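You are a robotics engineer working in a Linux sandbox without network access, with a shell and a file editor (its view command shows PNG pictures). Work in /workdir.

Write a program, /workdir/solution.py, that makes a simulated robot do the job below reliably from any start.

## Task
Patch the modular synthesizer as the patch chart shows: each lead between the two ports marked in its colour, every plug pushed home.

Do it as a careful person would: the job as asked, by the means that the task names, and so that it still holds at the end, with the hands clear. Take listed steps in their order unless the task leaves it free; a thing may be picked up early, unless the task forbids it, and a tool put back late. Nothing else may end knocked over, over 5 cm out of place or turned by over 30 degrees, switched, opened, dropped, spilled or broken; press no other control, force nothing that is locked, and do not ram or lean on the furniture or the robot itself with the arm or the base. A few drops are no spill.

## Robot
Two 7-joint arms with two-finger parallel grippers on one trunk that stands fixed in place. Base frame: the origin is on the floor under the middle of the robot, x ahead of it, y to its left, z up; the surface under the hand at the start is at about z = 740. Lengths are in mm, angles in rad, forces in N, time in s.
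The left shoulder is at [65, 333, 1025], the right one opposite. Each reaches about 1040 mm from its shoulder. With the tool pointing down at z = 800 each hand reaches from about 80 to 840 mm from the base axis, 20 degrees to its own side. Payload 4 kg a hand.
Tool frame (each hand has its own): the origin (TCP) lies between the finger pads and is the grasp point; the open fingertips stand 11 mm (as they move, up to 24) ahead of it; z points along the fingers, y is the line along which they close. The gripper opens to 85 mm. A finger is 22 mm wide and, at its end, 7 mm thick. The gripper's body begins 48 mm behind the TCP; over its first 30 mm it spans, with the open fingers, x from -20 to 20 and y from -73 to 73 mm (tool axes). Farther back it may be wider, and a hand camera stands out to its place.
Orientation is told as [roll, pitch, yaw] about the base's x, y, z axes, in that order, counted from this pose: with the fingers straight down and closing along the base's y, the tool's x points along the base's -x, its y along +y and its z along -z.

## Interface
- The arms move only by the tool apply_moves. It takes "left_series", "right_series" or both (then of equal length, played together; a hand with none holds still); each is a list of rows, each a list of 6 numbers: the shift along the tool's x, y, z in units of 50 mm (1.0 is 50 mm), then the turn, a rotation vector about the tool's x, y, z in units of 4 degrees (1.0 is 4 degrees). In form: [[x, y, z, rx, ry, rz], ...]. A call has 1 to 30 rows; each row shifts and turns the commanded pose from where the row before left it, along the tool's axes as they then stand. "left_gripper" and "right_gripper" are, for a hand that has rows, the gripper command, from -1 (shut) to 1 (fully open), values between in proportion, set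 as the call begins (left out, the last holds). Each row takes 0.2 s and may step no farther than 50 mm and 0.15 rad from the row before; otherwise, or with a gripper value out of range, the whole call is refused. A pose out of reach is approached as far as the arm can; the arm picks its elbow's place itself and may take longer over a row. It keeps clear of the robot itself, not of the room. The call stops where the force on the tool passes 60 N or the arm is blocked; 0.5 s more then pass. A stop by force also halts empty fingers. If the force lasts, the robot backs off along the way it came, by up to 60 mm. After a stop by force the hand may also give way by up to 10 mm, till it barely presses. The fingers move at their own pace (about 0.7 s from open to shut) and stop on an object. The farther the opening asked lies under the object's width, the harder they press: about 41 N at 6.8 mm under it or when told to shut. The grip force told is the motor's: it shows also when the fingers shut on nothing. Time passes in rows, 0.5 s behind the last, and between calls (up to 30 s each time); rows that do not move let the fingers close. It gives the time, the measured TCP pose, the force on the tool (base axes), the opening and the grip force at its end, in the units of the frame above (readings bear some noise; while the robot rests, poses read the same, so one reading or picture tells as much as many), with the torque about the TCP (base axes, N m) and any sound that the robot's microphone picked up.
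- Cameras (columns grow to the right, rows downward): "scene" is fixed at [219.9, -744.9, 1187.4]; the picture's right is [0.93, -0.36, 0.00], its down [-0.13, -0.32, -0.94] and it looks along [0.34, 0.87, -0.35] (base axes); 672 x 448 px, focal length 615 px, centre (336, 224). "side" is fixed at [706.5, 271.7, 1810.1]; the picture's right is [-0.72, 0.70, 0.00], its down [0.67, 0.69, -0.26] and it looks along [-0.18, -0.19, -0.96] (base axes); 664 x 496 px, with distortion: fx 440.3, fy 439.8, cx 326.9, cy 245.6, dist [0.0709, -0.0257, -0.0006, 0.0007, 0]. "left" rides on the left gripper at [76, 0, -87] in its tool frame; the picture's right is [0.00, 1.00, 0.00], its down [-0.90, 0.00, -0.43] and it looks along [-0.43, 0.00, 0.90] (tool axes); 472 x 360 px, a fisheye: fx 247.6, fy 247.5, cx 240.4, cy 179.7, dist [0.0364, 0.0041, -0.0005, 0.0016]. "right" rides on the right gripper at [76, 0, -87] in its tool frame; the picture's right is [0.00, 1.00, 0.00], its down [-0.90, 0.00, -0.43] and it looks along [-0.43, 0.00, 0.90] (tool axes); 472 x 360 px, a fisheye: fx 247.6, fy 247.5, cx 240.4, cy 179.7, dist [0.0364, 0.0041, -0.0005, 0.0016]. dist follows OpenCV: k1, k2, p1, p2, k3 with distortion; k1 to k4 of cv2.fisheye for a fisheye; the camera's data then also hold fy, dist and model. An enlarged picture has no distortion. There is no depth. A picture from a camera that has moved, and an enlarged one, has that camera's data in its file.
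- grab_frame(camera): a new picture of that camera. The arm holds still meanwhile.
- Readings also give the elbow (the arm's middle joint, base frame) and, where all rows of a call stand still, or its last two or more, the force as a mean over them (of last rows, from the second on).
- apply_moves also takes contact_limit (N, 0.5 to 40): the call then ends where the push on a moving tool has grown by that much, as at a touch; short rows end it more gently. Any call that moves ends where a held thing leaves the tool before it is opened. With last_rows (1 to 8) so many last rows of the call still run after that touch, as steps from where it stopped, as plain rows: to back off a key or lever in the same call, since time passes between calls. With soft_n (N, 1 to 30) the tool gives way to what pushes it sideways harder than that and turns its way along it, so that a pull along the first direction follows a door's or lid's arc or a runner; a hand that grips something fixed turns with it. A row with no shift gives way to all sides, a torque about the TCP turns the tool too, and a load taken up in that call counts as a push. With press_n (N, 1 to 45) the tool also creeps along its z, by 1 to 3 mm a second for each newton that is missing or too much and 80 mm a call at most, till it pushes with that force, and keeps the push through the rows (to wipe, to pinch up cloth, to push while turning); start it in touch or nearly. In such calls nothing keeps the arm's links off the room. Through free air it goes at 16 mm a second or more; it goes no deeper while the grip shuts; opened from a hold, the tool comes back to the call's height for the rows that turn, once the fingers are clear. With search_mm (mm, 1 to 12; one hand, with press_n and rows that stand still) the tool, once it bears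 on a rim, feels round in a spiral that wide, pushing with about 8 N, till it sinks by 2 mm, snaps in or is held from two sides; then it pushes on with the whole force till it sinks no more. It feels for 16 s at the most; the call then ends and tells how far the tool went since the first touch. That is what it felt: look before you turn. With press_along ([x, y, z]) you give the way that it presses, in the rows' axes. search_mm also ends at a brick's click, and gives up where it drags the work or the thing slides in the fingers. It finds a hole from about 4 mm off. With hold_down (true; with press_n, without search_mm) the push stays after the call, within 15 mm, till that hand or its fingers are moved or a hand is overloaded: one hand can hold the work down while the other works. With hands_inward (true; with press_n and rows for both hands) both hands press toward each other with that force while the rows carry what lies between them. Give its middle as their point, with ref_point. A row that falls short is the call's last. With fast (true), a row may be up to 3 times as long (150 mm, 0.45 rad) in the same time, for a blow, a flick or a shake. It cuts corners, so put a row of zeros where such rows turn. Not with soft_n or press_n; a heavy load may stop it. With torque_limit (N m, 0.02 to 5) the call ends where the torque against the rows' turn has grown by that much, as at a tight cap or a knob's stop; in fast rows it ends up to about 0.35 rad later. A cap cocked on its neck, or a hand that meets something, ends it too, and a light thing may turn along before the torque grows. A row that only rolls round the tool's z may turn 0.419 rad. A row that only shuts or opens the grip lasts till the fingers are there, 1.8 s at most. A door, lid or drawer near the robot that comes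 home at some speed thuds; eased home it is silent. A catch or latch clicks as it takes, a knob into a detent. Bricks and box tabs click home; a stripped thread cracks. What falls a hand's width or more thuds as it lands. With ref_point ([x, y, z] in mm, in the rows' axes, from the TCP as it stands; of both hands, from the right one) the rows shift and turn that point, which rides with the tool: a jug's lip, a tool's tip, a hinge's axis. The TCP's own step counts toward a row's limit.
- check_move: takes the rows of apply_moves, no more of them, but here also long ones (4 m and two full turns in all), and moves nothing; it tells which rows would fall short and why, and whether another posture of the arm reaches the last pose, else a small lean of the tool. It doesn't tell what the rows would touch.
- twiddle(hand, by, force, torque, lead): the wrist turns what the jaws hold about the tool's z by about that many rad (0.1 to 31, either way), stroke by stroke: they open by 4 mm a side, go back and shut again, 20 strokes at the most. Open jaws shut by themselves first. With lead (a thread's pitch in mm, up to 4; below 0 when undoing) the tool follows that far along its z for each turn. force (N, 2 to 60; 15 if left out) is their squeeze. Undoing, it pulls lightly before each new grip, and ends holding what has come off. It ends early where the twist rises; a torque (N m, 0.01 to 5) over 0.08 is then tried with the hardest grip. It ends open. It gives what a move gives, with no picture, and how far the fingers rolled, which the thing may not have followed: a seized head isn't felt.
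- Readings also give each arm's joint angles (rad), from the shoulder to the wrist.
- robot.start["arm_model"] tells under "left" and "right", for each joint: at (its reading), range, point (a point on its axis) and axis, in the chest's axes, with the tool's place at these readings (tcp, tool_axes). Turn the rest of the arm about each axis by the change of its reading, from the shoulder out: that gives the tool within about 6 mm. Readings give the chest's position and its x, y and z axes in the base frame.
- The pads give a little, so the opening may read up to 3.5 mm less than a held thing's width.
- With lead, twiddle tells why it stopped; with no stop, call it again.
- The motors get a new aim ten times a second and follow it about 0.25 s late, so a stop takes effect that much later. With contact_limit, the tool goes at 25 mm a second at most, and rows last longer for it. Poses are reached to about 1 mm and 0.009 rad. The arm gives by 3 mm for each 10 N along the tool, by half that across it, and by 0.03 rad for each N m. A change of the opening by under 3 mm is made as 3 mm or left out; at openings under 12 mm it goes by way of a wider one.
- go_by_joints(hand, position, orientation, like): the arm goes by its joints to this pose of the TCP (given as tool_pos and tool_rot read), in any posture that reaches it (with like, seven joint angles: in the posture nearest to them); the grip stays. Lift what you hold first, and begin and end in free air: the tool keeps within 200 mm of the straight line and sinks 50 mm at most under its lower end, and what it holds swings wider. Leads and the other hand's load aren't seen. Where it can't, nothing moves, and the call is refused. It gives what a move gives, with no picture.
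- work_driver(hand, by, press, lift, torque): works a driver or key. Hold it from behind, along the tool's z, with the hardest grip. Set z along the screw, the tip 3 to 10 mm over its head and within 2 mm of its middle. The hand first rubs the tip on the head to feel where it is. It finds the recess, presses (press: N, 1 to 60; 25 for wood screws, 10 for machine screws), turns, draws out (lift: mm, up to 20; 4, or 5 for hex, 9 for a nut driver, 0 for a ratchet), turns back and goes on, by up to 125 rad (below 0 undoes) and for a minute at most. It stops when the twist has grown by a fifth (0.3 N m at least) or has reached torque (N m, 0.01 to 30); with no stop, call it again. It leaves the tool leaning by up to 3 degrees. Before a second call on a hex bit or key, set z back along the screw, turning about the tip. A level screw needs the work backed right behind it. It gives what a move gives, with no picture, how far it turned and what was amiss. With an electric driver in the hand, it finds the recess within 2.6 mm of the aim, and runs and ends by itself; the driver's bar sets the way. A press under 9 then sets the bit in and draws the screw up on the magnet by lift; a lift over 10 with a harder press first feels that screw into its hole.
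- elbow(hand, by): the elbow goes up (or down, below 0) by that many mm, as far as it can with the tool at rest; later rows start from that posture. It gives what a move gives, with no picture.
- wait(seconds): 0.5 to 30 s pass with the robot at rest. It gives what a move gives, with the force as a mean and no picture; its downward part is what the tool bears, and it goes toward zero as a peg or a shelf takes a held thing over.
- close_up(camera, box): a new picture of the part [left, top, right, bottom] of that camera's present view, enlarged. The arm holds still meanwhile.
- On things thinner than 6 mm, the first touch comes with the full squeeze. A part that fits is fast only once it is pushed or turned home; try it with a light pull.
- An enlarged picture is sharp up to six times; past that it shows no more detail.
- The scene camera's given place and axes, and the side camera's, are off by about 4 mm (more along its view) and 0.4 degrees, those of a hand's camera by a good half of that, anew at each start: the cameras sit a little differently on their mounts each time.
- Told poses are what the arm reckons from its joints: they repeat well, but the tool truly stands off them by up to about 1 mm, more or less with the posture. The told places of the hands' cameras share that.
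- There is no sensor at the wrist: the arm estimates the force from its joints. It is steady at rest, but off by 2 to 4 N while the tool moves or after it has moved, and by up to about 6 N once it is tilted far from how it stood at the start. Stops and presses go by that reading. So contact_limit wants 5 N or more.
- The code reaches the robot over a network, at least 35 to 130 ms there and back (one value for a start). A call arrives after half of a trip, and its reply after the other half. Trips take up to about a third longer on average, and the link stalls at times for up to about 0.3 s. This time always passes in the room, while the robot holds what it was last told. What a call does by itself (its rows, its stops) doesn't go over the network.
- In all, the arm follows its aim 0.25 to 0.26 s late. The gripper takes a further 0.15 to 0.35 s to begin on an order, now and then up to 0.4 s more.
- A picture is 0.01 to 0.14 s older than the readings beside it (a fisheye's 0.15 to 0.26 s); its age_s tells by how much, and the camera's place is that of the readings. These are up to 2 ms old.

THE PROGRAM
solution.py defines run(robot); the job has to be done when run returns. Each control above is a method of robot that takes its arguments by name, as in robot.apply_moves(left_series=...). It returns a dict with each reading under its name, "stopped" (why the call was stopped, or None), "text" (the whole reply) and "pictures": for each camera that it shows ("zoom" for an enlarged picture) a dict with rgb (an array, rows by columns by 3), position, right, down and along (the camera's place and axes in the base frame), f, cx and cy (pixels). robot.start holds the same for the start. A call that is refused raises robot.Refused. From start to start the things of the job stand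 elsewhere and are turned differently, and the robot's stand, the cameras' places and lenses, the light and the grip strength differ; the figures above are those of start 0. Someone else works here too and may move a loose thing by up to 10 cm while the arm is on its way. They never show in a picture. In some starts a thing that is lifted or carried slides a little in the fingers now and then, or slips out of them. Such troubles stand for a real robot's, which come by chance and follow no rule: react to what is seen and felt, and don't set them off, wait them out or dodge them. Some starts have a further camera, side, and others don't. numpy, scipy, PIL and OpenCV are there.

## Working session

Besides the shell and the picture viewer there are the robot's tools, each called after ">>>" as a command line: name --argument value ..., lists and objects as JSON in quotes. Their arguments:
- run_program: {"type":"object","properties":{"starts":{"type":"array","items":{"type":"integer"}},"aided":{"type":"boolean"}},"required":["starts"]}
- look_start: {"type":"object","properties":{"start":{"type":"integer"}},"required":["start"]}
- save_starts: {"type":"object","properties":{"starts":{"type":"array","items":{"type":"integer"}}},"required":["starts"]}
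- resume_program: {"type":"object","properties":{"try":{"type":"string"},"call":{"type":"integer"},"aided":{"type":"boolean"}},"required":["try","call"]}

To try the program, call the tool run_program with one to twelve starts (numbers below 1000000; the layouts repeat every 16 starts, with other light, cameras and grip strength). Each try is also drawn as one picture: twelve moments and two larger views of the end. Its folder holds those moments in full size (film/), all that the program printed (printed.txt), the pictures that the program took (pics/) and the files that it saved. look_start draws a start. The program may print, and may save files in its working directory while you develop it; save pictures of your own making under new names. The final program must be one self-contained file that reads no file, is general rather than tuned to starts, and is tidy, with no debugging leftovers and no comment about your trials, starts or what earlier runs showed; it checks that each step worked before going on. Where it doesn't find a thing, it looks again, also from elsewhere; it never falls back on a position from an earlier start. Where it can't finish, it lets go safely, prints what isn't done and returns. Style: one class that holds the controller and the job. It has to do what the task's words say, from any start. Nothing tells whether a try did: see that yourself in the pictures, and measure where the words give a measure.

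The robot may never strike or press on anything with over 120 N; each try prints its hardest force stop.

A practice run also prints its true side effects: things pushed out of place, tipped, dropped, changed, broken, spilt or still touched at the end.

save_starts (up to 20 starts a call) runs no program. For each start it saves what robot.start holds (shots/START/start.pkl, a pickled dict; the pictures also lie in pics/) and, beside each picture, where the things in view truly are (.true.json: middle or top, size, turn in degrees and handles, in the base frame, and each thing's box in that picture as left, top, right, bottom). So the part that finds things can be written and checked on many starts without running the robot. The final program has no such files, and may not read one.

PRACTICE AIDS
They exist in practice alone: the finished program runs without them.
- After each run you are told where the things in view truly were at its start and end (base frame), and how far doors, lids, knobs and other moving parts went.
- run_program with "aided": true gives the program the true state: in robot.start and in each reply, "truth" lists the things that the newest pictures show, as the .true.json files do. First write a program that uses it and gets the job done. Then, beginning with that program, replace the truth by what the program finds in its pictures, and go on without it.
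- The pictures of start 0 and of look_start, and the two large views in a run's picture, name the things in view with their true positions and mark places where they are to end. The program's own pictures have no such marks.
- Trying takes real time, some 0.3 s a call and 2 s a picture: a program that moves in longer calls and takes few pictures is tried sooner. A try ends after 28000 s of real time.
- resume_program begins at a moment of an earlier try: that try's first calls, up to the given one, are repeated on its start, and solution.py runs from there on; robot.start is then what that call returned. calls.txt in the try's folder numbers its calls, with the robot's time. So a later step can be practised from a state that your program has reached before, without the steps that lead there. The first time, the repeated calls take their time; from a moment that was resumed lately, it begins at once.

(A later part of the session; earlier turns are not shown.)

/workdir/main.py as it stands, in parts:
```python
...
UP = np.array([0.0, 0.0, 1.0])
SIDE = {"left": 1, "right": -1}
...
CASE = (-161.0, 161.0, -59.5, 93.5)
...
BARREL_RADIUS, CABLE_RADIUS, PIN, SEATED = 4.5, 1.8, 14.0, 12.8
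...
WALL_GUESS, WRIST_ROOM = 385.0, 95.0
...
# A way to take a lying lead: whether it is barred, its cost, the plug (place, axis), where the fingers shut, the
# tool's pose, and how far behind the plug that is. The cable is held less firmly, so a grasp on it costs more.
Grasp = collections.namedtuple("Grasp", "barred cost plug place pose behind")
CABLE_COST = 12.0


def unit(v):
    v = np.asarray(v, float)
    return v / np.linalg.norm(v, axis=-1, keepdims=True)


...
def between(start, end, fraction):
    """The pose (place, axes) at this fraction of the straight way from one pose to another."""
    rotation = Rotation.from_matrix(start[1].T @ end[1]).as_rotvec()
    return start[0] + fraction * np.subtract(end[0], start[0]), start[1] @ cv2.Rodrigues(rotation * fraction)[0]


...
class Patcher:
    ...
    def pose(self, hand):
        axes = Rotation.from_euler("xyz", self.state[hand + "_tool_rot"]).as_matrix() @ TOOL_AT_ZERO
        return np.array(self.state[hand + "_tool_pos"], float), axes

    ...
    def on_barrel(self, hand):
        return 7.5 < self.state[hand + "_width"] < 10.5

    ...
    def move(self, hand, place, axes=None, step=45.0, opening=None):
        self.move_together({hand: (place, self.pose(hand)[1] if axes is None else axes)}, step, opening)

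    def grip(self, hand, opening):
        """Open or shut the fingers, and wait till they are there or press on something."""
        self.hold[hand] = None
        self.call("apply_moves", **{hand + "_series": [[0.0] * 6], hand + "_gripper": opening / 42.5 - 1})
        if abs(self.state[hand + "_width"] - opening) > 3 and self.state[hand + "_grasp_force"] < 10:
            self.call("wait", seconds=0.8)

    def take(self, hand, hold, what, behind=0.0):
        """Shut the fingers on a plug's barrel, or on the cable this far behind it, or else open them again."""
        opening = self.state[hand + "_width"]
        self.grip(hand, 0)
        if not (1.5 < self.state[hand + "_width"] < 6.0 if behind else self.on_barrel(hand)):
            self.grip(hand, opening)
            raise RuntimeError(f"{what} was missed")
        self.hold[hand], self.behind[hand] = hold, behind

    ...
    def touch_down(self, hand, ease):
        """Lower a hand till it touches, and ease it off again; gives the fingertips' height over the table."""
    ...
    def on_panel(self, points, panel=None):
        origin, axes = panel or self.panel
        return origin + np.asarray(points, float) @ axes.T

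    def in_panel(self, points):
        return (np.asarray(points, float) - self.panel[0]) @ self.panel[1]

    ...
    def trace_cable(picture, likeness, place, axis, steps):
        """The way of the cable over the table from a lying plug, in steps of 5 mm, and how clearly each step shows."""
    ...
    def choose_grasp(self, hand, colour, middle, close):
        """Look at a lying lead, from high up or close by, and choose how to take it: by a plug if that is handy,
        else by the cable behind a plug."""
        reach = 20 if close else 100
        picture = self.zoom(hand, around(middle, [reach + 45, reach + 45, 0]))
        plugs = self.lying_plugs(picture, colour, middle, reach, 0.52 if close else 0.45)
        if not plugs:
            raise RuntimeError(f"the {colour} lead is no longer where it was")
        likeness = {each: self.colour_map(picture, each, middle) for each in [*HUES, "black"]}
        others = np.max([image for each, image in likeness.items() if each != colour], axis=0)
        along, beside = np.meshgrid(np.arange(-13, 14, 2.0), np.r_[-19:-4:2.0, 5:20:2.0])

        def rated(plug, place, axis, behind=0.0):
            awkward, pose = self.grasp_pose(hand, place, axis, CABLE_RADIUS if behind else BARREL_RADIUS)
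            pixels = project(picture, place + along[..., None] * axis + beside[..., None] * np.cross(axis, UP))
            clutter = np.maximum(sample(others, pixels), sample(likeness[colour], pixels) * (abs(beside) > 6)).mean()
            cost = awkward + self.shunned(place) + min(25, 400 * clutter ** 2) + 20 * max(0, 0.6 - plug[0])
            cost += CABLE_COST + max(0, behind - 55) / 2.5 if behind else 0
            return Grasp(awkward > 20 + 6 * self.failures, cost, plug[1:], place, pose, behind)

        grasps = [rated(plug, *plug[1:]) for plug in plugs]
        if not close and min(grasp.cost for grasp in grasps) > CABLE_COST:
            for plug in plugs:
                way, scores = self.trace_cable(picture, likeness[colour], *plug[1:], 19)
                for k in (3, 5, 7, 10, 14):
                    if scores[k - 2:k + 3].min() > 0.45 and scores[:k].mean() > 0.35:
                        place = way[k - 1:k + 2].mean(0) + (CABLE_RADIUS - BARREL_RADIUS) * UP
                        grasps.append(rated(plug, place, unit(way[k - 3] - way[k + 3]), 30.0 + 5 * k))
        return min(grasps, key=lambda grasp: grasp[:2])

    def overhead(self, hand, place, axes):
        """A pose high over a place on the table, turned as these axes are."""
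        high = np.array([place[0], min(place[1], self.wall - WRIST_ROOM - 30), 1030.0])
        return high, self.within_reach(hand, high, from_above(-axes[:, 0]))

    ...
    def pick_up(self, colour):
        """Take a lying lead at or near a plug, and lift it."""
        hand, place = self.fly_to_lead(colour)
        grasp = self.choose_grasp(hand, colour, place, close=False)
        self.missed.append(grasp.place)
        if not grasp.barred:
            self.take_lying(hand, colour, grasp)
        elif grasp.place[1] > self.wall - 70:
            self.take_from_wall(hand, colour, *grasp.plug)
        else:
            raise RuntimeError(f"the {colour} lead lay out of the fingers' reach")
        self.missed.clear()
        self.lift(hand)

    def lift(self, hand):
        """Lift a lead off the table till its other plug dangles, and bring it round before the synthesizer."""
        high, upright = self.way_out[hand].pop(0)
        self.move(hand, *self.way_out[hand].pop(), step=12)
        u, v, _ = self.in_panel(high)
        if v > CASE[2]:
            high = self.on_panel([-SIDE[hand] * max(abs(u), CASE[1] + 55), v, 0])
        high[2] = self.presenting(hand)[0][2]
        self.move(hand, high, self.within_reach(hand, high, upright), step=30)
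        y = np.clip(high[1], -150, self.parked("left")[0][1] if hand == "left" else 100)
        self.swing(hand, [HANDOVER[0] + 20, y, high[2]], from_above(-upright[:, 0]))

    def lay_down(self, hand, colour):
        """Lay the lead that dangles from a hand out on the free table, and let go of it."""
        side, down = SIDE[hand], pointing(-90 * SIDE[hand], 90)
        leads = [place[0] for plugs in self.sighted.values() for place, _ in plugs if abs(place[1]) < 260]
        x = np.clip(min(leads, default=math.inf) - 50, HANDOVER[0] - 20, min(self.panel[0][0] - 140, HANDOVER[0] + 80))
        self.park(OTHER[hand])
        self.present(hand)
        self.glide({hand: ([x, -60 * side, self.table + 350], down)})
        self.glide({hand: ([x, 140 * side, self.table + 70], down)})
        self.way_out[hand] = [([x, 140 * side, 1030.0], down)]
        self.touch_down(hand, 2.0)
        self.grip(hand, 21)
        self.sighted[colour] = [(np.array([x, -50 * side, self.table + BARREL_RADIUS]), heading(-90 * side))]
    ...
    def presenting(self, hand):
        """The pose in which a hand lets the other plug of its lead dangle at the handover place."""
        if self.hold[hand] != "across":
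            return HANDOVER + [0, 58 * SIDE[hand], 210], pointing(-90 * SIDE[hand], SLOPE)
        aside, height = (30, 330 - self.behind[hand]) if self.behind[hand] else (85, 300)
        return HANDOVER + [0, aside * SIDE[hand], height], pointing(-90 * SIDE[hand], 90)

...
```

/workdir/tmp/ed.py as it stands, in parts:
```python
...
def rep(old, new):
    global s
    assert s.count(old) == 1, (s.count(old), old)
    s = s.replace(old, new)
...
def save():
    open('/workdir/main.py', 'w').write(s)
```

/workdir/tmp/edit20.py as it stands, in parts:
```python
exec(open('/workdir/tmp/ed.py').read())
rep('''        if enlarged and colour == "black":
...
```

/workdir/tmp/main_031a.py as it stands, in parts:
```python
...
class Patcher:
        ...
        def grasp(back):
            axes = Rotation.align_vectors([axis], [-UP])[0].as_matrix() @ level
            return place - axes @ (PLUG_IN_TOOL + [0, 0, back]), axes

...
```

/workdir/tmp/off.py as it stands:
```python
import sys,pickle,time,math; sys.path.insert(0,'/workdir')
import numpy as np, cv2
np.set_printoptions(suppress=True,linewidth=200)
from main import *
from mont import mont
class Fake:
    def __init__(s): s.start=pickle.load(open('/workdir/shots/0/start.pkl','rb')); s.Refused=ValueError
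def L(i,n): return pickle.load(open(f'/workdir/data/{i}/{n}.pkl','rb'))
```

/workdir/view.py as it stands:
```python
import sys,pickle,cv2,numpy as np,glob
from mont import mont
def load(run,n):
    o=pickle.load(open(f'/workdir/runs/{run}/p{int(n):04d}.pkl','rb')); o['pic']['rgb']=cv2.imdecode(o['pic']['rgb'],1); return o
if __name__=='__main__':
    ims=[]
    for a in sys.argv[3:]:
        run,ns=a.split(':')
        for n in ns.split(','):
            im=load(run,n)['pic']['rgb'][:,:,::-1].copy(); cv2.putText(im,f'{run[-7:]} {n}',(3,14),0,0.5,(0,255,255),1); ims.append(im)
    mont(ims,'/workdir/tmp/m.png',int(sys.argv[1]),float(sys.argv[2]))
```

View /workdir/tmp/m.png

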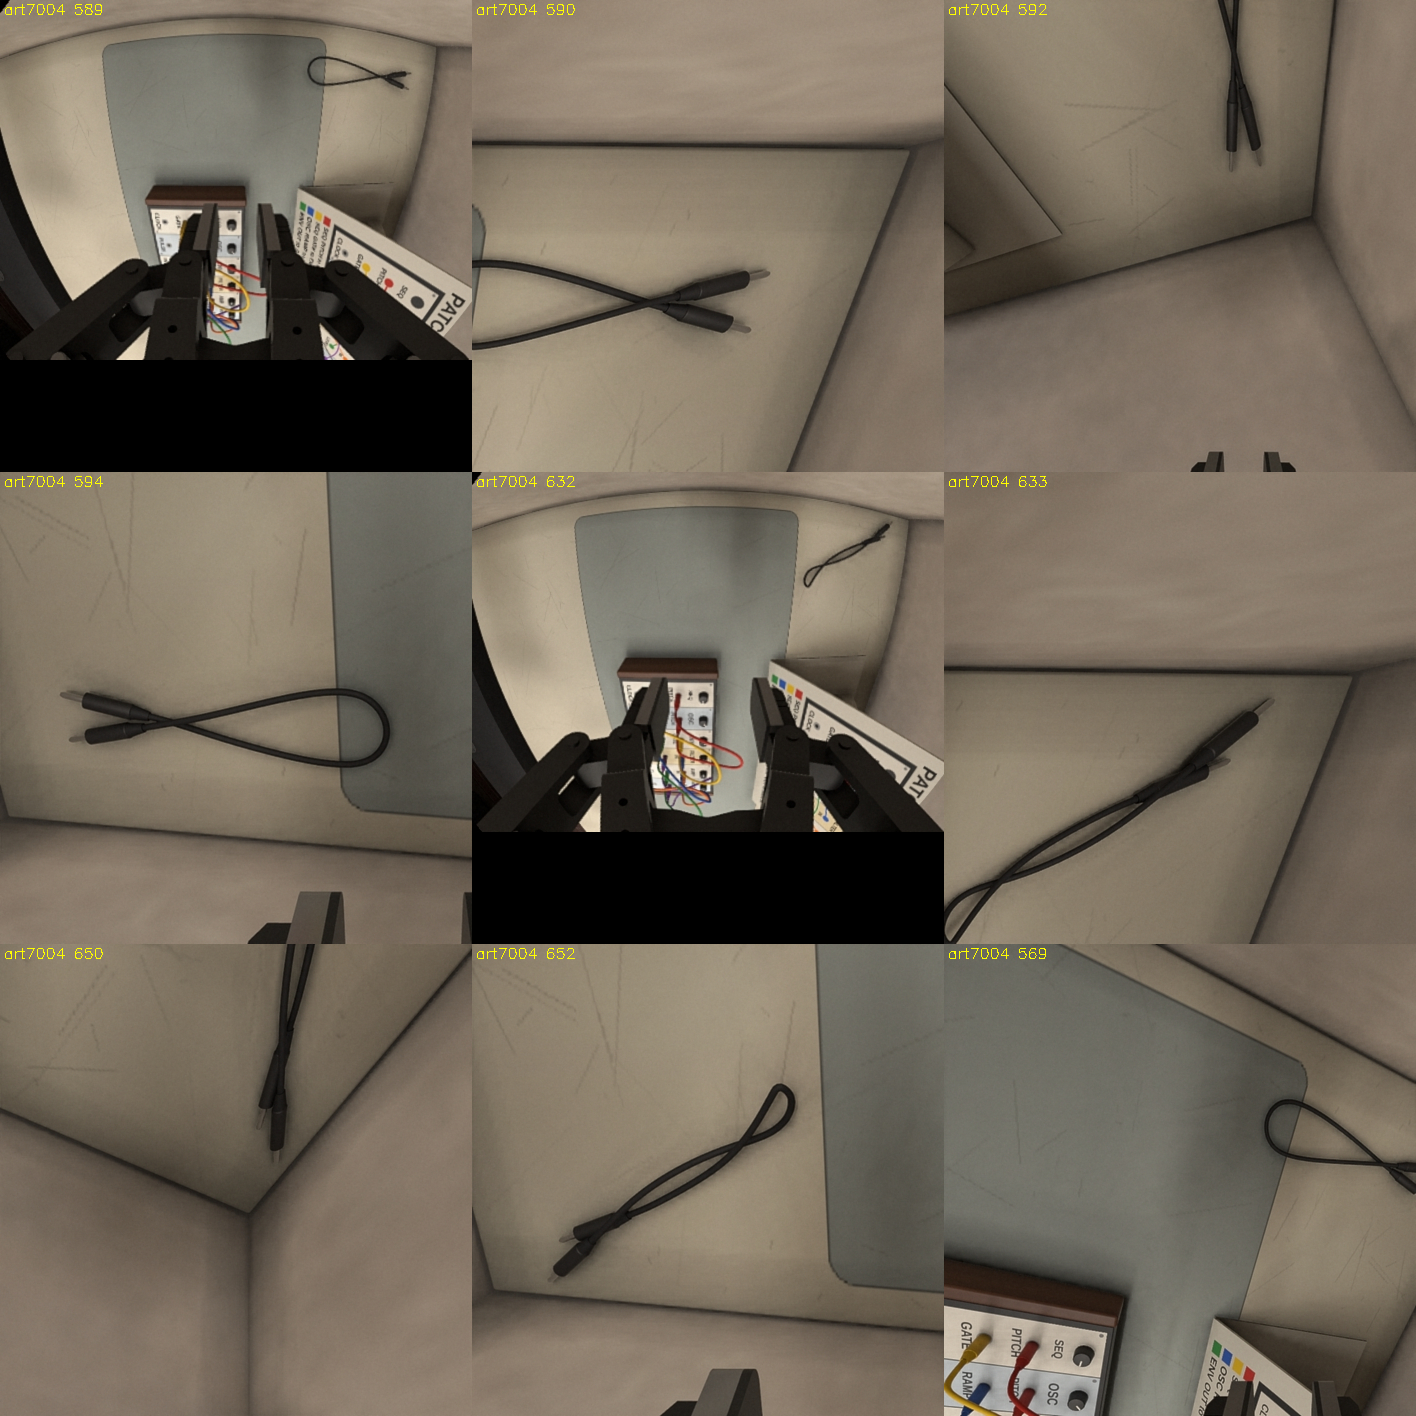

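View /workdir/runs/046_start7004/film.png

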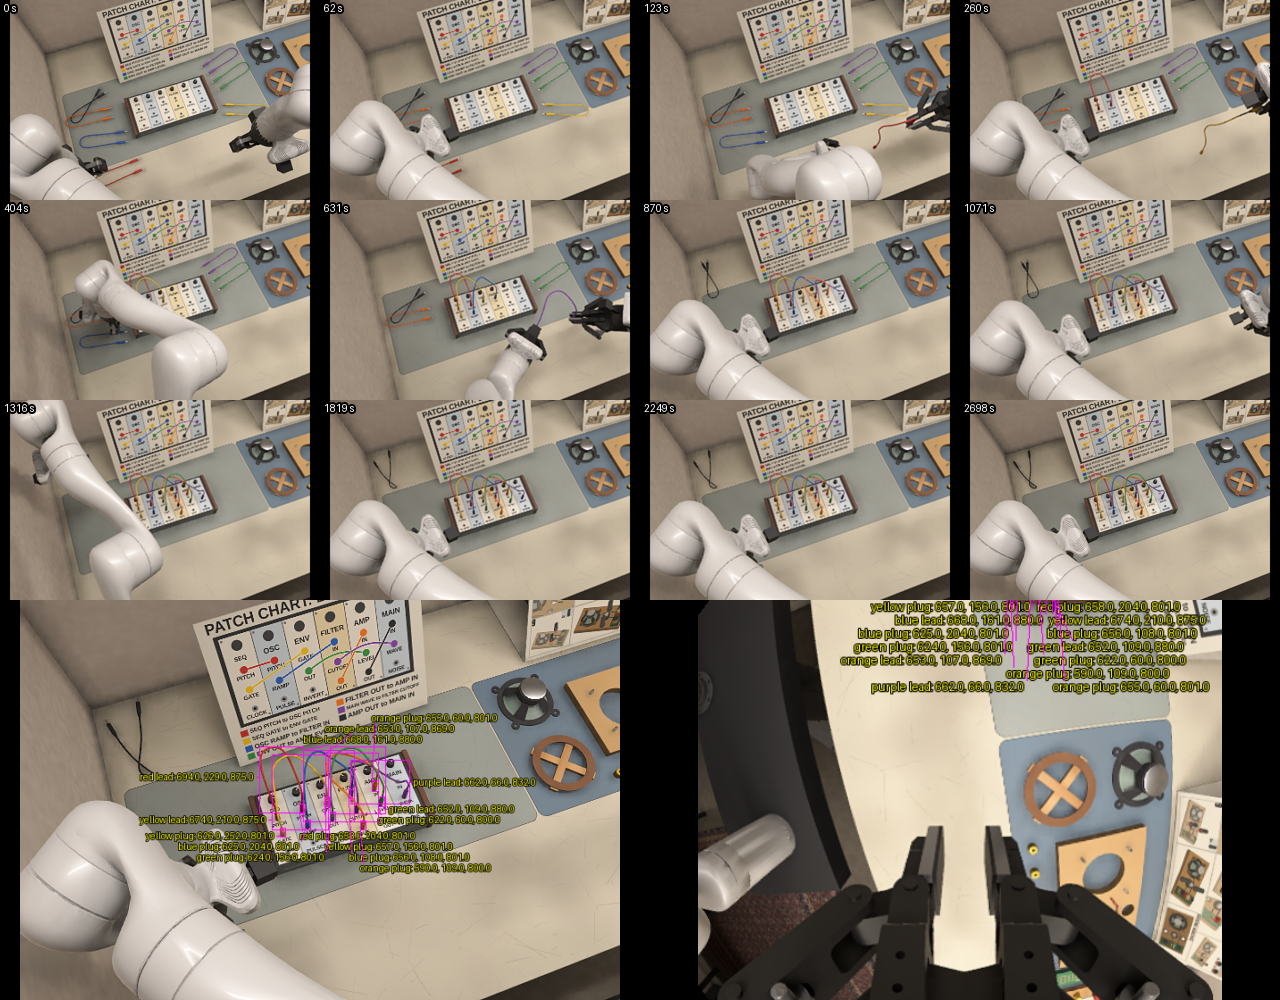

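```bash
cd /workdir; cat > tmp/edit21.py <<'E'
exec(open('/workdir/tmp/ed.py').read())
rep('''# tool's pose, and how far behind the plug that is. The cable is held less firmly, so a grasp on it costs more.
Grasp = collections.namedtuple("Grasp", "barred cost plug place pose behind")
CABLE_COST = 12.0
''','''# tool's pose, and how far behind the plug that is. The cable is held less firmly, so a grasp on it costs more;
# from farther behind the plug than NEAR_PLUG it only serves to drag the lead to a better place.
Grasp = collections.namedtuple("Grasp", "barred cost plug place pose behind")
NEAR_PLUG = 100.0
''')
rep('''        if not (1.5 < self.state[hand + "_width"] < 6.0 if behind else self.on_barrel(hand)):''',
'''        widest = 6.0 if behind <= NEAR_PLUG else 12.0
        if not (1.5 < self.state[hand + "_width"] < widest if behind else self.on_barrel(hand)):''')
rep('''        else by the cable behind a plug."""''','''        else by the cable, as near to a plug as may be."""''')
rep('''        def rated(plug, place, axis, behind=0.0):
''','''        def rated(plug, place, axis, behind=0.0, extra=0.0):
''')
rep('''            cost += CABLE_COST + max(0, behind - 55) / 2.5 if behind else 0
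            return Grasp(awkward > 20 + 6 * self.failures, cost, plug[1:], place, pose, behind)
''','''            return Grasp(awkward > 20 + 6 * self.failures, cost + extra, plug[1:], place, pose, behind)
''')
between('''        if not close and min(grasp.cost for grasp in grasps) > CABLE_COST:''','''        return min(grasps, key=lambda grasp: grasp[:2])''',
'''        for plug in [] if close else plugs:
            way, scores = self.trace_cable(picture, likeness[colour], *plug[1:], 40)
            for k in (3, 5, 7, 10, *range(14, 37, 2)):
                behind = 30.0 + 5 * k
                extra = np.interp(behind, [55, NEAR_PLUG + 10], [12, 35])
                in_sight = scores[k - 2:k + 3].min() > 0.45 and scores[:k].mean() > 0.35
                if in_sight and all(grasp.barred or grasp.cost > extra for grasp in grasps):
                    place = way[k - 1:k + 2].mean(0) + (CABLE_RADIUS - BARREL_RADIUS) * UP
                    grasps += [rated(plug, place, sign * unit(way[k - 3] - way[k + 3]), behind, extra)
                               for sign in ((1,) if behind <= NEAR_PLUG else (1, -1))]
''')
rep('''        high = np.array([place[0], min(place[1], self.wall - WRIST_ROOM - 30), 1030.0])''',
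'''        high = np.array([min(place[0], 860.0), min(place[1], self.wall - WRIST_ROOM - 30), 1030.0])''')
rep('''        """Take a lying lead at or near a plug, and lift it."""''','''        """Take a lying lead at or near a plug and lift it, or else drag it to where that can be done."""''')
between('''        self.missed.clear()
        self.lift(hand)
''','''        high[2] = self.presenting(hand)[0][2]''','''        self.missed.clear()
        self.move(hand, *self.way_out[hand].pop(), step=12)
        if self.behind[hand] <= NEAR_PLUG:
            self.lift(hand)
        else:
            self.drag(hand)

    def beside_case(self, hand, place):
        """The place, moved out to this hand's side if it is behind the synthesizer."""
        u, v, height = self.in_panel(place)
        return self.on_panel([-SIDE[hand] * max(abs(u), CASE[1] + 55) if v > CASE[2] else u, v, height])

    def drag(self, hand):
        """Drag a lead to the free table beside the synthesizer, and let go of it there."""
        place, axes = self.pose(hand)
        free = np.r_[self.panel[0][:2] + [-150, 250 * SIDE[hand]], place[2]]
        for stop in (self.beside_case(hand, place), free):
            self.move(hand, stop, axes, step=15)
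        self.way_out[hand] = [self.overhead(hand, free, axes), (free, axes)]
        self.touch_down(hand, 2.0)
        self.grip(hand, 21)

    def lift(self, hand):
        """Lift a lead till its other plug dangles, and bring it round before the synthesizer."""
        high, upright = self.way_out[hand].pop()
        high = self.beside_case(hand, high)
''')
save()
E
python3 tmp/edit21.py; cat tmp/ed.py; awk '/def choose_grasp/,/def overhead/' main.py;  awk '/def pick_up/,/def lay_down/' main.py
```

```text
s = open('/workdir/main.py').read()
def rep(old, new):
    global s
    assert s.count(old) == 1, (s.count(old), old)
    s = s.replace(old, new)
def between(start, end, new):
    global s
    assert s.count(start) == 1, (s.count(start), start)
    i = s.index(start); j = s.index(end, i)
    s = s[:i] + new + s[j:]
def save():
    open('/workdir/main.py', 'w').write(s)
    def choose_grasp(self, hand, colour, middle, close):
        """Look at a lying lead, from high up or close by, and choose how to take it: by a plug if that is handy,
        else by the cable, as near to a plug as may be."""
        reach = 20 if close else 100
        picture = self.zoom(hand, around(middle, [reach + 45, reach + 45, 0]))
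        plugs = self.lying_plugs(picture, colour, middle, reach, 0.52 if close else 0.45)
        if not plugs:
            raise RuntimeError(f"the {colour} lead is no longer where it was")
        likeness = {each: self.colour_map(picture, each, middle) for each in [*HUES, "black"]}
        others = np.max([image for each, image in likeness.items() if each != colour], axis=0)
        along, beside = np.meshgrid(np.arange(-13, 14, 2.0), np.r_[-19:-4:2.0, 5:20:2.0])

        def rated(plug, place, axis, behind=0.0, extra=0.0):
            awkward, pose = self.grasp_pose(hand, place, axis, CABLE_RADIUS if behind else BARREL_RADIUS)
            pixels = project(picture, place + along[..., None] * axis + beside[..., None] * np.cross(axis, UP))
            clutter = np.maximum(sample(others, pixels), sample(likeness[colour], pixels) * (abs(beside) > 6)).mean()
            cost = awkward + self.shunned(place) + min(25, 400 * clutter ** 2) + 20 * max(0, 0.6 - plug[0])
            return Grasp(awkward > 20 + 6 * self.failures, cost + extra, plug[1:], place, pose, behind)

        grasps = [rated(plug, *plug[1:]) for plug in plugs]
        for plug in [] if close else plugs:
            way, scores = self.trace_cable(picture, likeness[colour], *plug[1:], 40)
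            for k in (3, 5, 7, 10, *range(14, 37, 2)):
                behind = 30.0 + 5 * k
                extra = np.interp(behind, [55, NEAR_PLUG + 10], [12, 35])
                in_sight = scores[k - 2:k + 3].min() > 0.45 and scores[:k].mean() > 0.35
                if in_sight and all(grasp.barred or grasp.cost > extra for grasp in grasps):
                    place = way[k - 1:k + 2].mean(0) + (CABLE_RADIUS - BARREL_RADIUS) * UP
                    grasps += [rated(plug, place, sign * unit(way[k - 3] - way[k + 3]), behind, extra)
                               for sign in ((1,) if behind <= NEAR_PLUG else (1, -1))]
        return min(grasps, key=lambda grasp: grasp[:2])

    def overhead(self, hand, place, axes):
    def pick_up(self, colour):
        """Take a lying lead at or near a plug and lift it, or else drag it to where that can be done."""
        hand, place = self.fly_to_lead(colour)
        grasp = self.choose_grasp(hand, colour, place, close=False)
        self.missed.append(grasp.place)
        if not grasp.barred:
            self.take_lying(hand, colour, grasp)
        elif grasp.place[1] > self.wall - 70:
            self.take_from_wall(hand, colour, *grasp.plug)
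        else:
            raise RuntimeError(f"the {colour} lead lay out of the fingers' reach")
        self.missed.clear()
        self.move(hand, *self.way_out[hand].pop(), step=12)
        if self.behind[hand] <= NEAR_PLUG:
            self.lift(hand)
        else:
            self.drag(hand)

    def beside_case(self, hand, place):
        """The place, moved out to this hand's side if it is behind the synthesizer."""
        u, v, height = self.in_panel(place)
        return self.on_panel([-SIDE[hand] * max(abs(u), CASE[1] + 55) if v > CASE[2] else u, v, height])

    def drag(self, hand):
        """Drag a lead to the free table beside the synthesizer, and let go of it there."""
        place, axes = self.pose(hand)
        free = np.r_[self.panel[0][:2] + [-150, 250 * SIDE[hand]], place[2]]
        for stop in (self.beside_case(hand, place), free):
            self.move(hand, stop, axes, step=15)
        self.way_out[hand] = [self.overhead(hand, free, axes), (free, axes)]
        self.touch_down(hand, 2.0)
        self.grip(hand, 21)

    def lift(self, hand):
        """Lift a lead till its other plug dangles, and bring it round before the synthesizer."""
        high, upright = self.way_out[hand].pop()
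        high = self.beside_case(hand, high)
        high[2] = self.presenting(hand)[0][2]
        self.move(hand, high, self.within_reach(hand, high, upright), step=30)
        y = np.clip(high[1], -150, self.parked("left")[0][1] if hand == "left" else 100)
        self.swing(hand, [HANDOVER[0] + 20, y, high[2]], from_above(-upright[:, 0]))

    def lay_down(self, hand, colour):
```

```bash
cd /workdir; python3 mkres.py 046_start7004 563 "['black']" && python3 -m py_compile solution.py && echo ok; sed -n '561,565p' runs/046_start7004/calls.txt; grep -B2 -m1 "STEP black" runs/046_start7004/log.txt | cut -c1-100
```

```text
ok
561 1021.1 s apply_moves
562 1022.2 s go_by_joints
563 1022.3 s close_up
564 1026.1 s go_by_joints
565 1030.0 s go_by_joints
563 close_up {'camera': 'right', 'box': [189, 125, 285, 228]}
## standing (4, 1) green 0.49 -0.5 0.99
## STEP black {'left': None, 'right': None}
```

>>> resume_program --try "046_start7004" --call 563

```text
start 7004: the program ran to its end; ended at 1416 s after 205 calls; force stops 0; side effects: none; picture: runs/047_start7004/film.png
truly, at the start (base frame, mm): red lead middle [467.0, 415.0, 742.0]; red plug middle [452.0, 321.0, 744.0], turned 39.0 degrees; red plug middle [492.0, 323.0, 744.0], turned 147.0 degrees; yellow lead middle [527.0, -167.0, 742.0]; yellow plug middle [542.0, -72.0, 744.0], turned 134.0 degrees; yellow plug middle [579.0, -87.0, 744.0], turned 6.0 degrees; blue lead middle [611.0, 434.0, 742.0]; blue plug middle [572.0, 347.0, 744.0], turned 24.0 degrees; blue plug middle [611.0, 339.0, 744.0], turned 132.0 degrees; green lead middle [700.0, -182.0, 742.0]; green plug middle [655.0, -98.0, 744.0], turned 171.0 degrees; green plug middle [693.0, -87.0, 744.0], turned 43.0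 degrees; orange lead middle [710.0, 466.0, 743.0]; orange plug middle [681.0, 374.0, 744.0], turned 174.0 degrees; orange plug middle [720.0, 372.0, 744.0], turned 173.0 degrees; purple lead middle [780.0, -167.0, 742.0]
truly, at the end (base frame, mm): red lead middle [694.0, 229.0, 875.0]; red plug middle [659.0, 252.0, 801.0], turned -156.0 degrees; red plug middle [658.0, 204.0, 801.0], turned 166.0 degrees; yellow lead middle [674.0, 210.0, 875.0]; yellow plug middle [657.0, 156.0, 801.0], turned -23.0 degrees; yellow plug middle [626.0, 252.0, 801.0], turned 11.0 degrees; blue lead middle [668.0, 161.0, 880.0]; blue plug middle [656.0, 108.0, 801.0], turned -148.0 degrees; blue plug middle [625.0, 204.0, 801.0], turned 138.0 degrees; green lead middle [654.0, 110.0, 879.0]; green plug middle [623.0, 60.0, 801.0], turned -27.0 degrees; green plug middle [624.0, 156.0, 801.0], turned 9.0 degrees; orange lead middle [653.0, 107.0, 869.0]; orange plug middle [590.0, 109.0, 801.0], turned -159.0 degrees; orange plug middle [655.0, 60.0, 801.0], turned -160.0 degrees; purple lead middle [665.0, 65.0, 840.0]
Trouble: the black plug did not go home.
Trouble: the black plug did not go home.
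seated 14 sim 1416.0 real 528
```

```bash
cd /workdir; awk '/^18 /,/^75 /' runs/047_start7004/log.txt | cut -c1-125 | grep -v "|r n0\|'right'\|lying black 290"; grep "^##" runs/047_start7004/log.txt | tail -48 | cut -c1-140
```

```text
21 t1066 go_by |l n0 [ 702.8  400.6 1020.2] w19.6 F[1. 1. 2.] q[ 0.   0.9  0.5  0.6  2.7 -1.7  1.8] el[ 390.  324. 1286.] 
22 grab_frame {'camera': 'left'}
23 close_up {'camera': 'left', 'box': [345, 12, 424, 133]}
## lying black 60 0.84 [966.  471.2 745.2] no truth; 0.74 [967.8 487.7 745.2] no truth;
24 t1071 go_by |l n0 [ 859.9  421.  1029.5] w19.6 F[0. 0. 2.] q[ 0.   0.9  0.5  0.6  2.7 -1.1  0.5] el[ 401.  330. 1271.] 
25 close_up {'camera': 'left', 'box': [118, 0, 354, 167]}
## lying black 100 0.76 [962.8 488.3 745.2] no truth; 0.76 [960.6 472.3 745.2] no truth;
## grasp c25.2 behind 65.0 [899.  472.5] lean[-23.  -0.]
26 t1074 go_by |l n0 [ 859.6  420.6 1029.2] w19.6 F[ 0. -1.  3.] q[ 0.   0.9  0.5  0.6  2.7 -1.1 -0.1] el[ 402.  331. 1271.] 
27 t1076 apply |l n7 [851.2 457.1 856.8] w19.6 F[0. 1. 2.] q[ 0.   1.1  0.5  0.8  2.6 -0.9  0. ] el[ 439.  325. 1208.] 
28 t1077 apply |l n5 [889.6 470.2 814. ] w20.0 F[ 0.  2. -0.] q[-0.   1.3  0.6  0.4  2.6 -1.1 -0.1] el[ 467.  355. 1129.] 
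29 t1080 apply |l n9 [890.5 469.3 778.2] w19.6 F[ 0. -1.  1.] q[-0.   1.3  0.6  0.4  2.6 -1.  -0. ] el[ 471.  352. 1114.] 
30 t1083 apply |l n17 [890.9 469.8 766.6] w16.6 F[0. 1. 3.] q[-0.   1.4  0.6  0.4  2.6 -1.  -0. ] el[ 472.  352. 1107.] stopp
31 t1084 apply |l n9 [890.7 469.8 766.6] w16.6 F[1. 1. 2.] q[-0.   1.4  0.6  0.4  2.6 -1.  -0. ] el[ 472.  352. 1107.] stoppe
32 t1085 apply |l n2 [890.9 469.9 766.6] w16.6 F[1. 1. 1.] q[-0.   1.4  0.6  0.4  2.6 -1.  -0. ] el[ 472.  352. 1107.] 
## touch -0.6
33 t1086 apply |l n1 [890.9 469.9 766.5] w2.2 F[2. 2. 0.] q[-0.   1.4  0.6  0.4  2.6 -1.  -0. ] el[ 472.  352. 1107.] 
34 t1088 apply |l n8 [889.3 469.8 825.1] w2.2 F[0. 0. 1.] q[-0.   1.3  0.6  0.4  2.6 -1.1 -0. ] el[ 466.  353. 1134.] 
35 t1092 apply |l n15 [ 860.9  420.9 1130.5] w2.2 F[-1.  0. -1.] q[ 0.   0.8  0.6  0.6  2.6 -1.2 -0. ] el[ 376.  322. 1303.] 
36 t1096 go_by |l n0 [ 419.7  365.5 1129.7] w2.2 F[1. 1. 2.] q[ 1.   0.3  1.4  1.5  2.9 -1.6  0.1] el[ 132.  238. 1429.] 
37 t1102 go_by |l n0 [ 400.2   29.7 1129.8] w2.2 F[1. 1. 1.] q[ 1.3  0.4  0.9  1.2  2.8 -1.7 -2. ] el[ 119.  167. 1408.] 
39 t1107 apply |r n4 [ 354.  -103.6  869.6] w40.0 F[ 1. -4.  0.] q[ 0.1  0.6  0.3  2.4  1.7 -1.1 -0.2] el[ 312. -309. 1361.] 
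41 t1108 apply |r n4 [ 445.8 -102.3  869.2] w40.0 F[ 2. -2. -2.] q[ 0.1  0.7  0.3  2.1  1.8 -1.2 -0.4] el[ 336. -303. 1341.] 
## dangling [397.3  -4.3 911.5] lean [-2.2 25.3] 0.56 no truth
45 t1112 apply |r n6 [397.8 -23.3 928.6] w39.6 F[ 2. -3. -2.] q[ 0.2  0.8  0.2  2.2  1.6 -1.4 -0.2] el[ 350. -289. 1327.] 
46 t1114 apply |r n1 [397.8 -23.4 928.6] w8.9 F[ 2. -3. -2.] q[ 0.2  0.8  0.2  2.2  1.6 -1.4 -0.2] el[ 350. -289. 1327.] 
48 t1118 apply |l n8 [ 400.   124.3 1015.1] w2.2 F[1. 0. 2.] q[ 0.6  0.2  0.7  2.   2.2 -1.2 -1. ] el[ 148.  277. 1433.] |r n
49 t1120 apply |l n7 [399.9  29.2 946.1] w2.2 F[-0. -0.  2.] q[ 0.5  0.6  0.5  2.2  1.6 -1.4 -0.4] el[ 276.  230. 1372.] |r n
50 t1121 apply |l n1 [399.5  28.3 946.3] w40.3 F[2. 0. 2.] q[ 0.5  0.6  0.5  2.2  1.6 -1.4 -0.4] el[ 275.  230. 1372.] 
51 t1123 apply |l n6 [400.1 105.9 889.3] w40.3 F[-2.  0.  3.] q[ 0.3  0.7  0.6  2.2  1.8 -1.4 -0.3] el[ 312.  245. 1351.] 
52 t1125 wait 
53 t1126 apply |l n3 [354.7 103.2 869.9] w40.3 F[2. 3. 0.] q[ 0.3  0.7  0.6  2.4  1.7 -1.3 -0.1] el[ 318.  247. 1347.] 
54 close_up {'camera': 'left', 'box': [77, 17, 247, 160]}
55 t1127 apply |l n4 [445.6 102.5 870. ] w40.3 F[1. 3. 0.] q[ 0.3  0.8  0.6  2.1  1.7 -1.4 -0.3] el[ 341.  239. 1325.] 
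56 close_up {'camera': 'left', 'box': [235, 19, 404, 162]}
## dangling [399.8   7.2 864.9] lean [  1.6 -13.2] 0.9 no truth
57 t1129 go_by |l n0 [398.6  60.8 893.4] w40.3 F[1. 1. 1.] q[ 0.1  0.8  0.2  2.2  1.6 -1.3 -0.1] el[ 356.  302. 1323.] 
58 close_up {'camera': 'left', 'box': [186, 132, 291, 243]}
59 t1131 apply |l n6 [399.5  23.  879.1] w40.3 F[0. 2. 2.] q[ 0.2  0.8  0.2  2.2  1.5 -1.3 -0.1] el[ 364.  279. 1311.] 
60 t1132 apply |l n1 [399.6  23.2 879.1] w8.9 F[0. 2. 2.] q[ 0.2  0.8  0.2  2.2  1.5 -1.3 -0.1] el[ 364.  279. 1311.] 
61 t1134 go_by |l n0 [400.4  54.9 905.6] w8.9 F[ 0.  0. -1.] q[ 0.3  0.6  0.3  2.2  1.7 -1.1 -0.4] el[ 282.  271. 1378.] 
62 t1136 apply |l n7 [449.   75.4 954.3] w8.9 F[-1.  0. -0.] q[ 0.4  0.3  0.3  2.4  1.1 -0.8 -0.5] el[ 182.  279. 1424.] MARG
64 t1141 go_by |l n0 [477.9  68.5 940.1] w8.9 F[1. 0. 1.] q[ 1.1  0.4  0.6  2.5  0.2 -0.6 -0.3] el[ 138.  188. 1413.] MARGIN 
66 t1146 go_by |l n0 [497.9  63.9 903.3] w8.9 F[-1.  2.  3.] q[ 1.1  0.5  0.4  2.4 -0.7 -0.6  0.1] el[ 157.  134. 1384.] 
68 t1149 go_by |l n0 [506.3  62.3 893.9] w8.9 F[-3.  1.  2.] q[ 1.2  0.6  0.3  2.3 -1.1 -0.6  0.2] el[ 156.  111. 1371.] 
69 close_up {'camera': 'left', 'box': [80, 112, 314, 210]}
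## register left (4, 2) 2.4 [591.   60.3 789.9] [-0.3  0. ]
70 t1150 go_by |l n0 [548.2  61.1 859. ] w8.9 F[-0.  0.  0.] q[ 1.1  0.7  0.3  2.2 -0.9 -0.6  0.1] el[ 204.   90. 1339.] 
## azimuth 0
71 t1152 apply |l n4 [577.7  60.3 860.9] w8.9 F[-1. -0.  1.] q[ 1.   0.7  0.3  2.1 -0.9 -0.6  0.1] el[ 217.   94. 1336.] 
72 close_up {'camera': 'left', 'box': [182, 171, 302, 289]}
## ahead black 0.75
73 t1153 apply |l n3 [578.1  61.  841.3] w8.9 F[0. 1. 1.] q[ 1.   0.8  0.3  2.1 -0.8 -0.6  0.1] el[ 230.   91. 1327.] 
74 t1158 apply |l n5 [576.5  60.9 812.6] w8.9 F[-1. -2.  2.] q[ 1.   0.9  0.2  2.1 -0.8 -0.7 -0. ] el[ 249.   65. 1292.] the 
75 t1159 wait 
## lying black 100 0.76 [962.8 488.3 745.2] no truth; 0.76 [960.6 472.3 745.2] no truth;
## grasp c25.2 behind 65.0 [899.  472.5] lean[-23.  -0.]
## touch -0.6
## STEP black {'left': 'across', 'right': None}
## dangling [397.3  -4.3 911.5] lean [-2.2 25.3] 0.56 no truth
## STEP black {'left': 'across', 'right': 'upright'}
## STEP black {'left': None, 'right': 'upright'}
## dangling [399.8   7.2 864.9] lean [  1.6 -13.2] 0.9 no truth
## STEP black {'left': 'upright', 'right': 'upright'}
## register left (4, 2) 2.4 [591.   60.3 789.9] [-0.3  0. ]
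## azimuth 0
## ahead black 0.75
## press 30 search True off [-1.6  0.3 -7.2]
## standing (4, 2) black 0.71 -1.0 1.0
## STEP black {'left': None, 'right': 'upright'}
## register right (5, 0) 3.1 [654.1  13.1 789.4] [-0.1 -0.1]
## azimuth 85
## ahead black 0.5
## press 30 search False off [ 1.   8.9 -5.9]
## press 22 rock False off [ 2.  10.3 -6.6]
## press 30 rock False off [ 2.4 11.1 -7. ]
## TROUBLE the black plug did not go home
## STEP black {'left': None, 'right': 'upright'}
## register right (5, 0) 0.8 [654.4  12.5 789.1] [-0.2 -0.1]
## azimuth 85
## ahead black 0.0
## press 30 search False off [-0.9 -4.6 -5.5]
## press 22 rock False off [-0.9 -4.8 -5.7]
## press 30 rock False off [-0.4 -4.1 -5.8]
## TROUBLE the black plug did not go home
## STEP black {'left': None, 'right': 'askew'}
## register left (4, 2) 2.3 [591.1  60.5 789.7] [-0.3  0. ]
## azimuth 0
## STEP black {'left': 'upright', 'right': 'askew'}
## STEP black {'left': 'upright', 'right': None}
## dangling [400.7   0.9 873.8] lean [-2.4 11. ] 0.92 no truth
## STEP black {'left': 'upright', 'right': 'upright'}
## register left (4, 2) 0.3 [590.8  60.3 789.5] [-0.3 -0. ]
## azimuth 0
## ahead black 0.5
## press 30 search True off [-1.8  0.4 -7.3]
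## standing (4, 2) black 0.71 -2.0 1.0
## STEP black {'left': None, 'right': 'upright'}
## register right (5, 0) 2.2 [654.7  12.8 790. ] [-0.2 -0.1]
## azimuth 85
## ahead black 0.5
## press 30 search True off [ 0.2  0.  -6.7]
## standing (5, 0) black 0.78 -2.0 1.0
```

```bash
cd /workdir; awk '/^666 /,/^674 /' runs/046_start7004/log.txt | cut -c1-125; python3 mkres.py 046_start7004 672 "['black']" && python3 -m py_compile solution.py && echo ok
```

```text
666 t1272 apply |l n1 [841.3 463.  764.5] w42.9 F[1. 3. 3.] q[-0.   1.3  0.7  0.6  2.3 -1.1  0.4] el[ 469.  338. 1124.] 
667 t1274 apply |l n4 [841.2 435.5 765.4] w42.5 F[-1.  1.  5.] q[ 0.1  1.3  0.8  0.6  2.3 -1.1  0.4] el[ 467.  317. 1129.] 
668 t1276 apply |l n1 [841.3 432.3 765.9] w0.0 F[-1. -2.  6.] q[ 0.1  1.3  0.8  0.6  2.3 -1.1  0.4] el[ 467.  314. 1131.] 
669 t1278 apply |l n1 [841.6 432.  765.5] w43.3 F[-0.  1.  1.] q[ 0.1  1.3  0.8  0.6  2.3 -1.1  0.4] el[ 467.  314. 1130.] 
## TROUBLE the black lead by the wall was missed
## STEP black {'left': None, 'right': None}
670 t1279 apply |l n5 [838.9 429.2 828.3] w43.3 F[ 0. -1. -1.] q[ 0.1  1.2  0.8  0.6  2.3 -1.2  0.4] el[ 459.  316. 1158.] 
671 t1282 apply |l n12 [ 839.8  420.2 1029.7] w43.3 F[-1. -0. -1.] q[ 0.1  1.   0.9  0.6  2.4 -1.3  0.3] el[ 411.  307. 1255.
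672 t1287 go_by |l n0 [ 450.5  365.4 1070.5] w43.3 F[1. 1. 1.] q[ 0.7  0.3  1.2  1.6  2.7 -1.5 -1.1] el[ 178.  251. 1421.] 
673 t1289 go_by |l n0 [ 603.5  415.8 1019.3] w43.3 F[1. 3. 1.] q[ 0.2  0.7  0.7  1.1  2.7 -1.5 -1.1] el[ 318.  289. 1355.] 
674 grab_frame {'camera': 'left'}
ok
```

>>> resume_program --try "046_start7004" --call 672

```text
start 7004: the program ran to its end; ended at 1505 s after 131 calls; force stops 0; side effects: none; picture: runs/048_start7004/film.png
truly, at the start (base frame, mm): red lead middle [467.0, 415.0, 742.0]; red plug middle [452.0, 321.0, 744.0], turned 39.0 degrees; red plug middle [492.0, 323.0, 744.0], turned 147.0 degrees; yellow lead middle [527.0, -167.0, 742.0]; yellow plug middle [542.0, -72.0, 744.0], turned 134.0 degrees; yellow plug middle [579.0, -87.0, 744.0], turned 6.0 degrees; blue lead middle [611.0, 434.0, 742.0]; blue plug middle [572.0, 347.0, 744.0], turned 24.0 degrees; blue plug middle [611.0, 339.0, 744.0], turned 132.0 degrees; green lead middle [700.0, -182.0, 742.0]; green plug middle [655.0, -98.0, 744.0], turned 171.0 degrees; green plug middle [693.0, -87.0, 744.0], turned 43.0 degrees; orange lead middle [710.0, 466.0, 743.0]; orange plug middle [681.0, 374.0, 744.0], turned 174.0 degrees; orange plug middle [720.0, 372.0, 744.0], turned 173.0 degrees; purple lead middle [780.0, -167.0, 742.0]
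truly, at the end (base frame, mm): red lead middle [694.0, 229.0, 875.0]; red plug middle [659.0, 252.0, 801.0], turned -156.0 degrees; red plug middle [658.0, 204.0, 801.0], turned 166.0 degrees; yellow lead middle [674.0, 210.0, 875.0]; yellow plug middle [657.0, 156.0, 801.0], turned -23.0 degrees; yellow plug middle [626.0, 252.0, 801.0], turned 11.0 degrees; blue lead middle [668.0, 161.0, 880.0]; blue plug middle [656.0, 108.0, 801.0], turned -149.0 degrees; blue plug middle [625.0, 204.0, 801.0], turned 139.0 degrees; green lead middle [653.0, 109.0, 879.0]; green plug middle [622.0, 60.0, 800.0], turned -27.0 degrees; green plug middle [624.0, 156.0, 801.0], turned 10.0 degrees; orange lead middle [653.0, 107.0, 869.0]; orange plug middle [590.0, 109.0, 801.0], turned -159.0 degrees; orange plug middle [655.0, 60.0, 801.0], turned -161.0 degrees; purple lead middle [662.0, 66.0, 831.0]
seated 14 sim 1505.3 real 247
```

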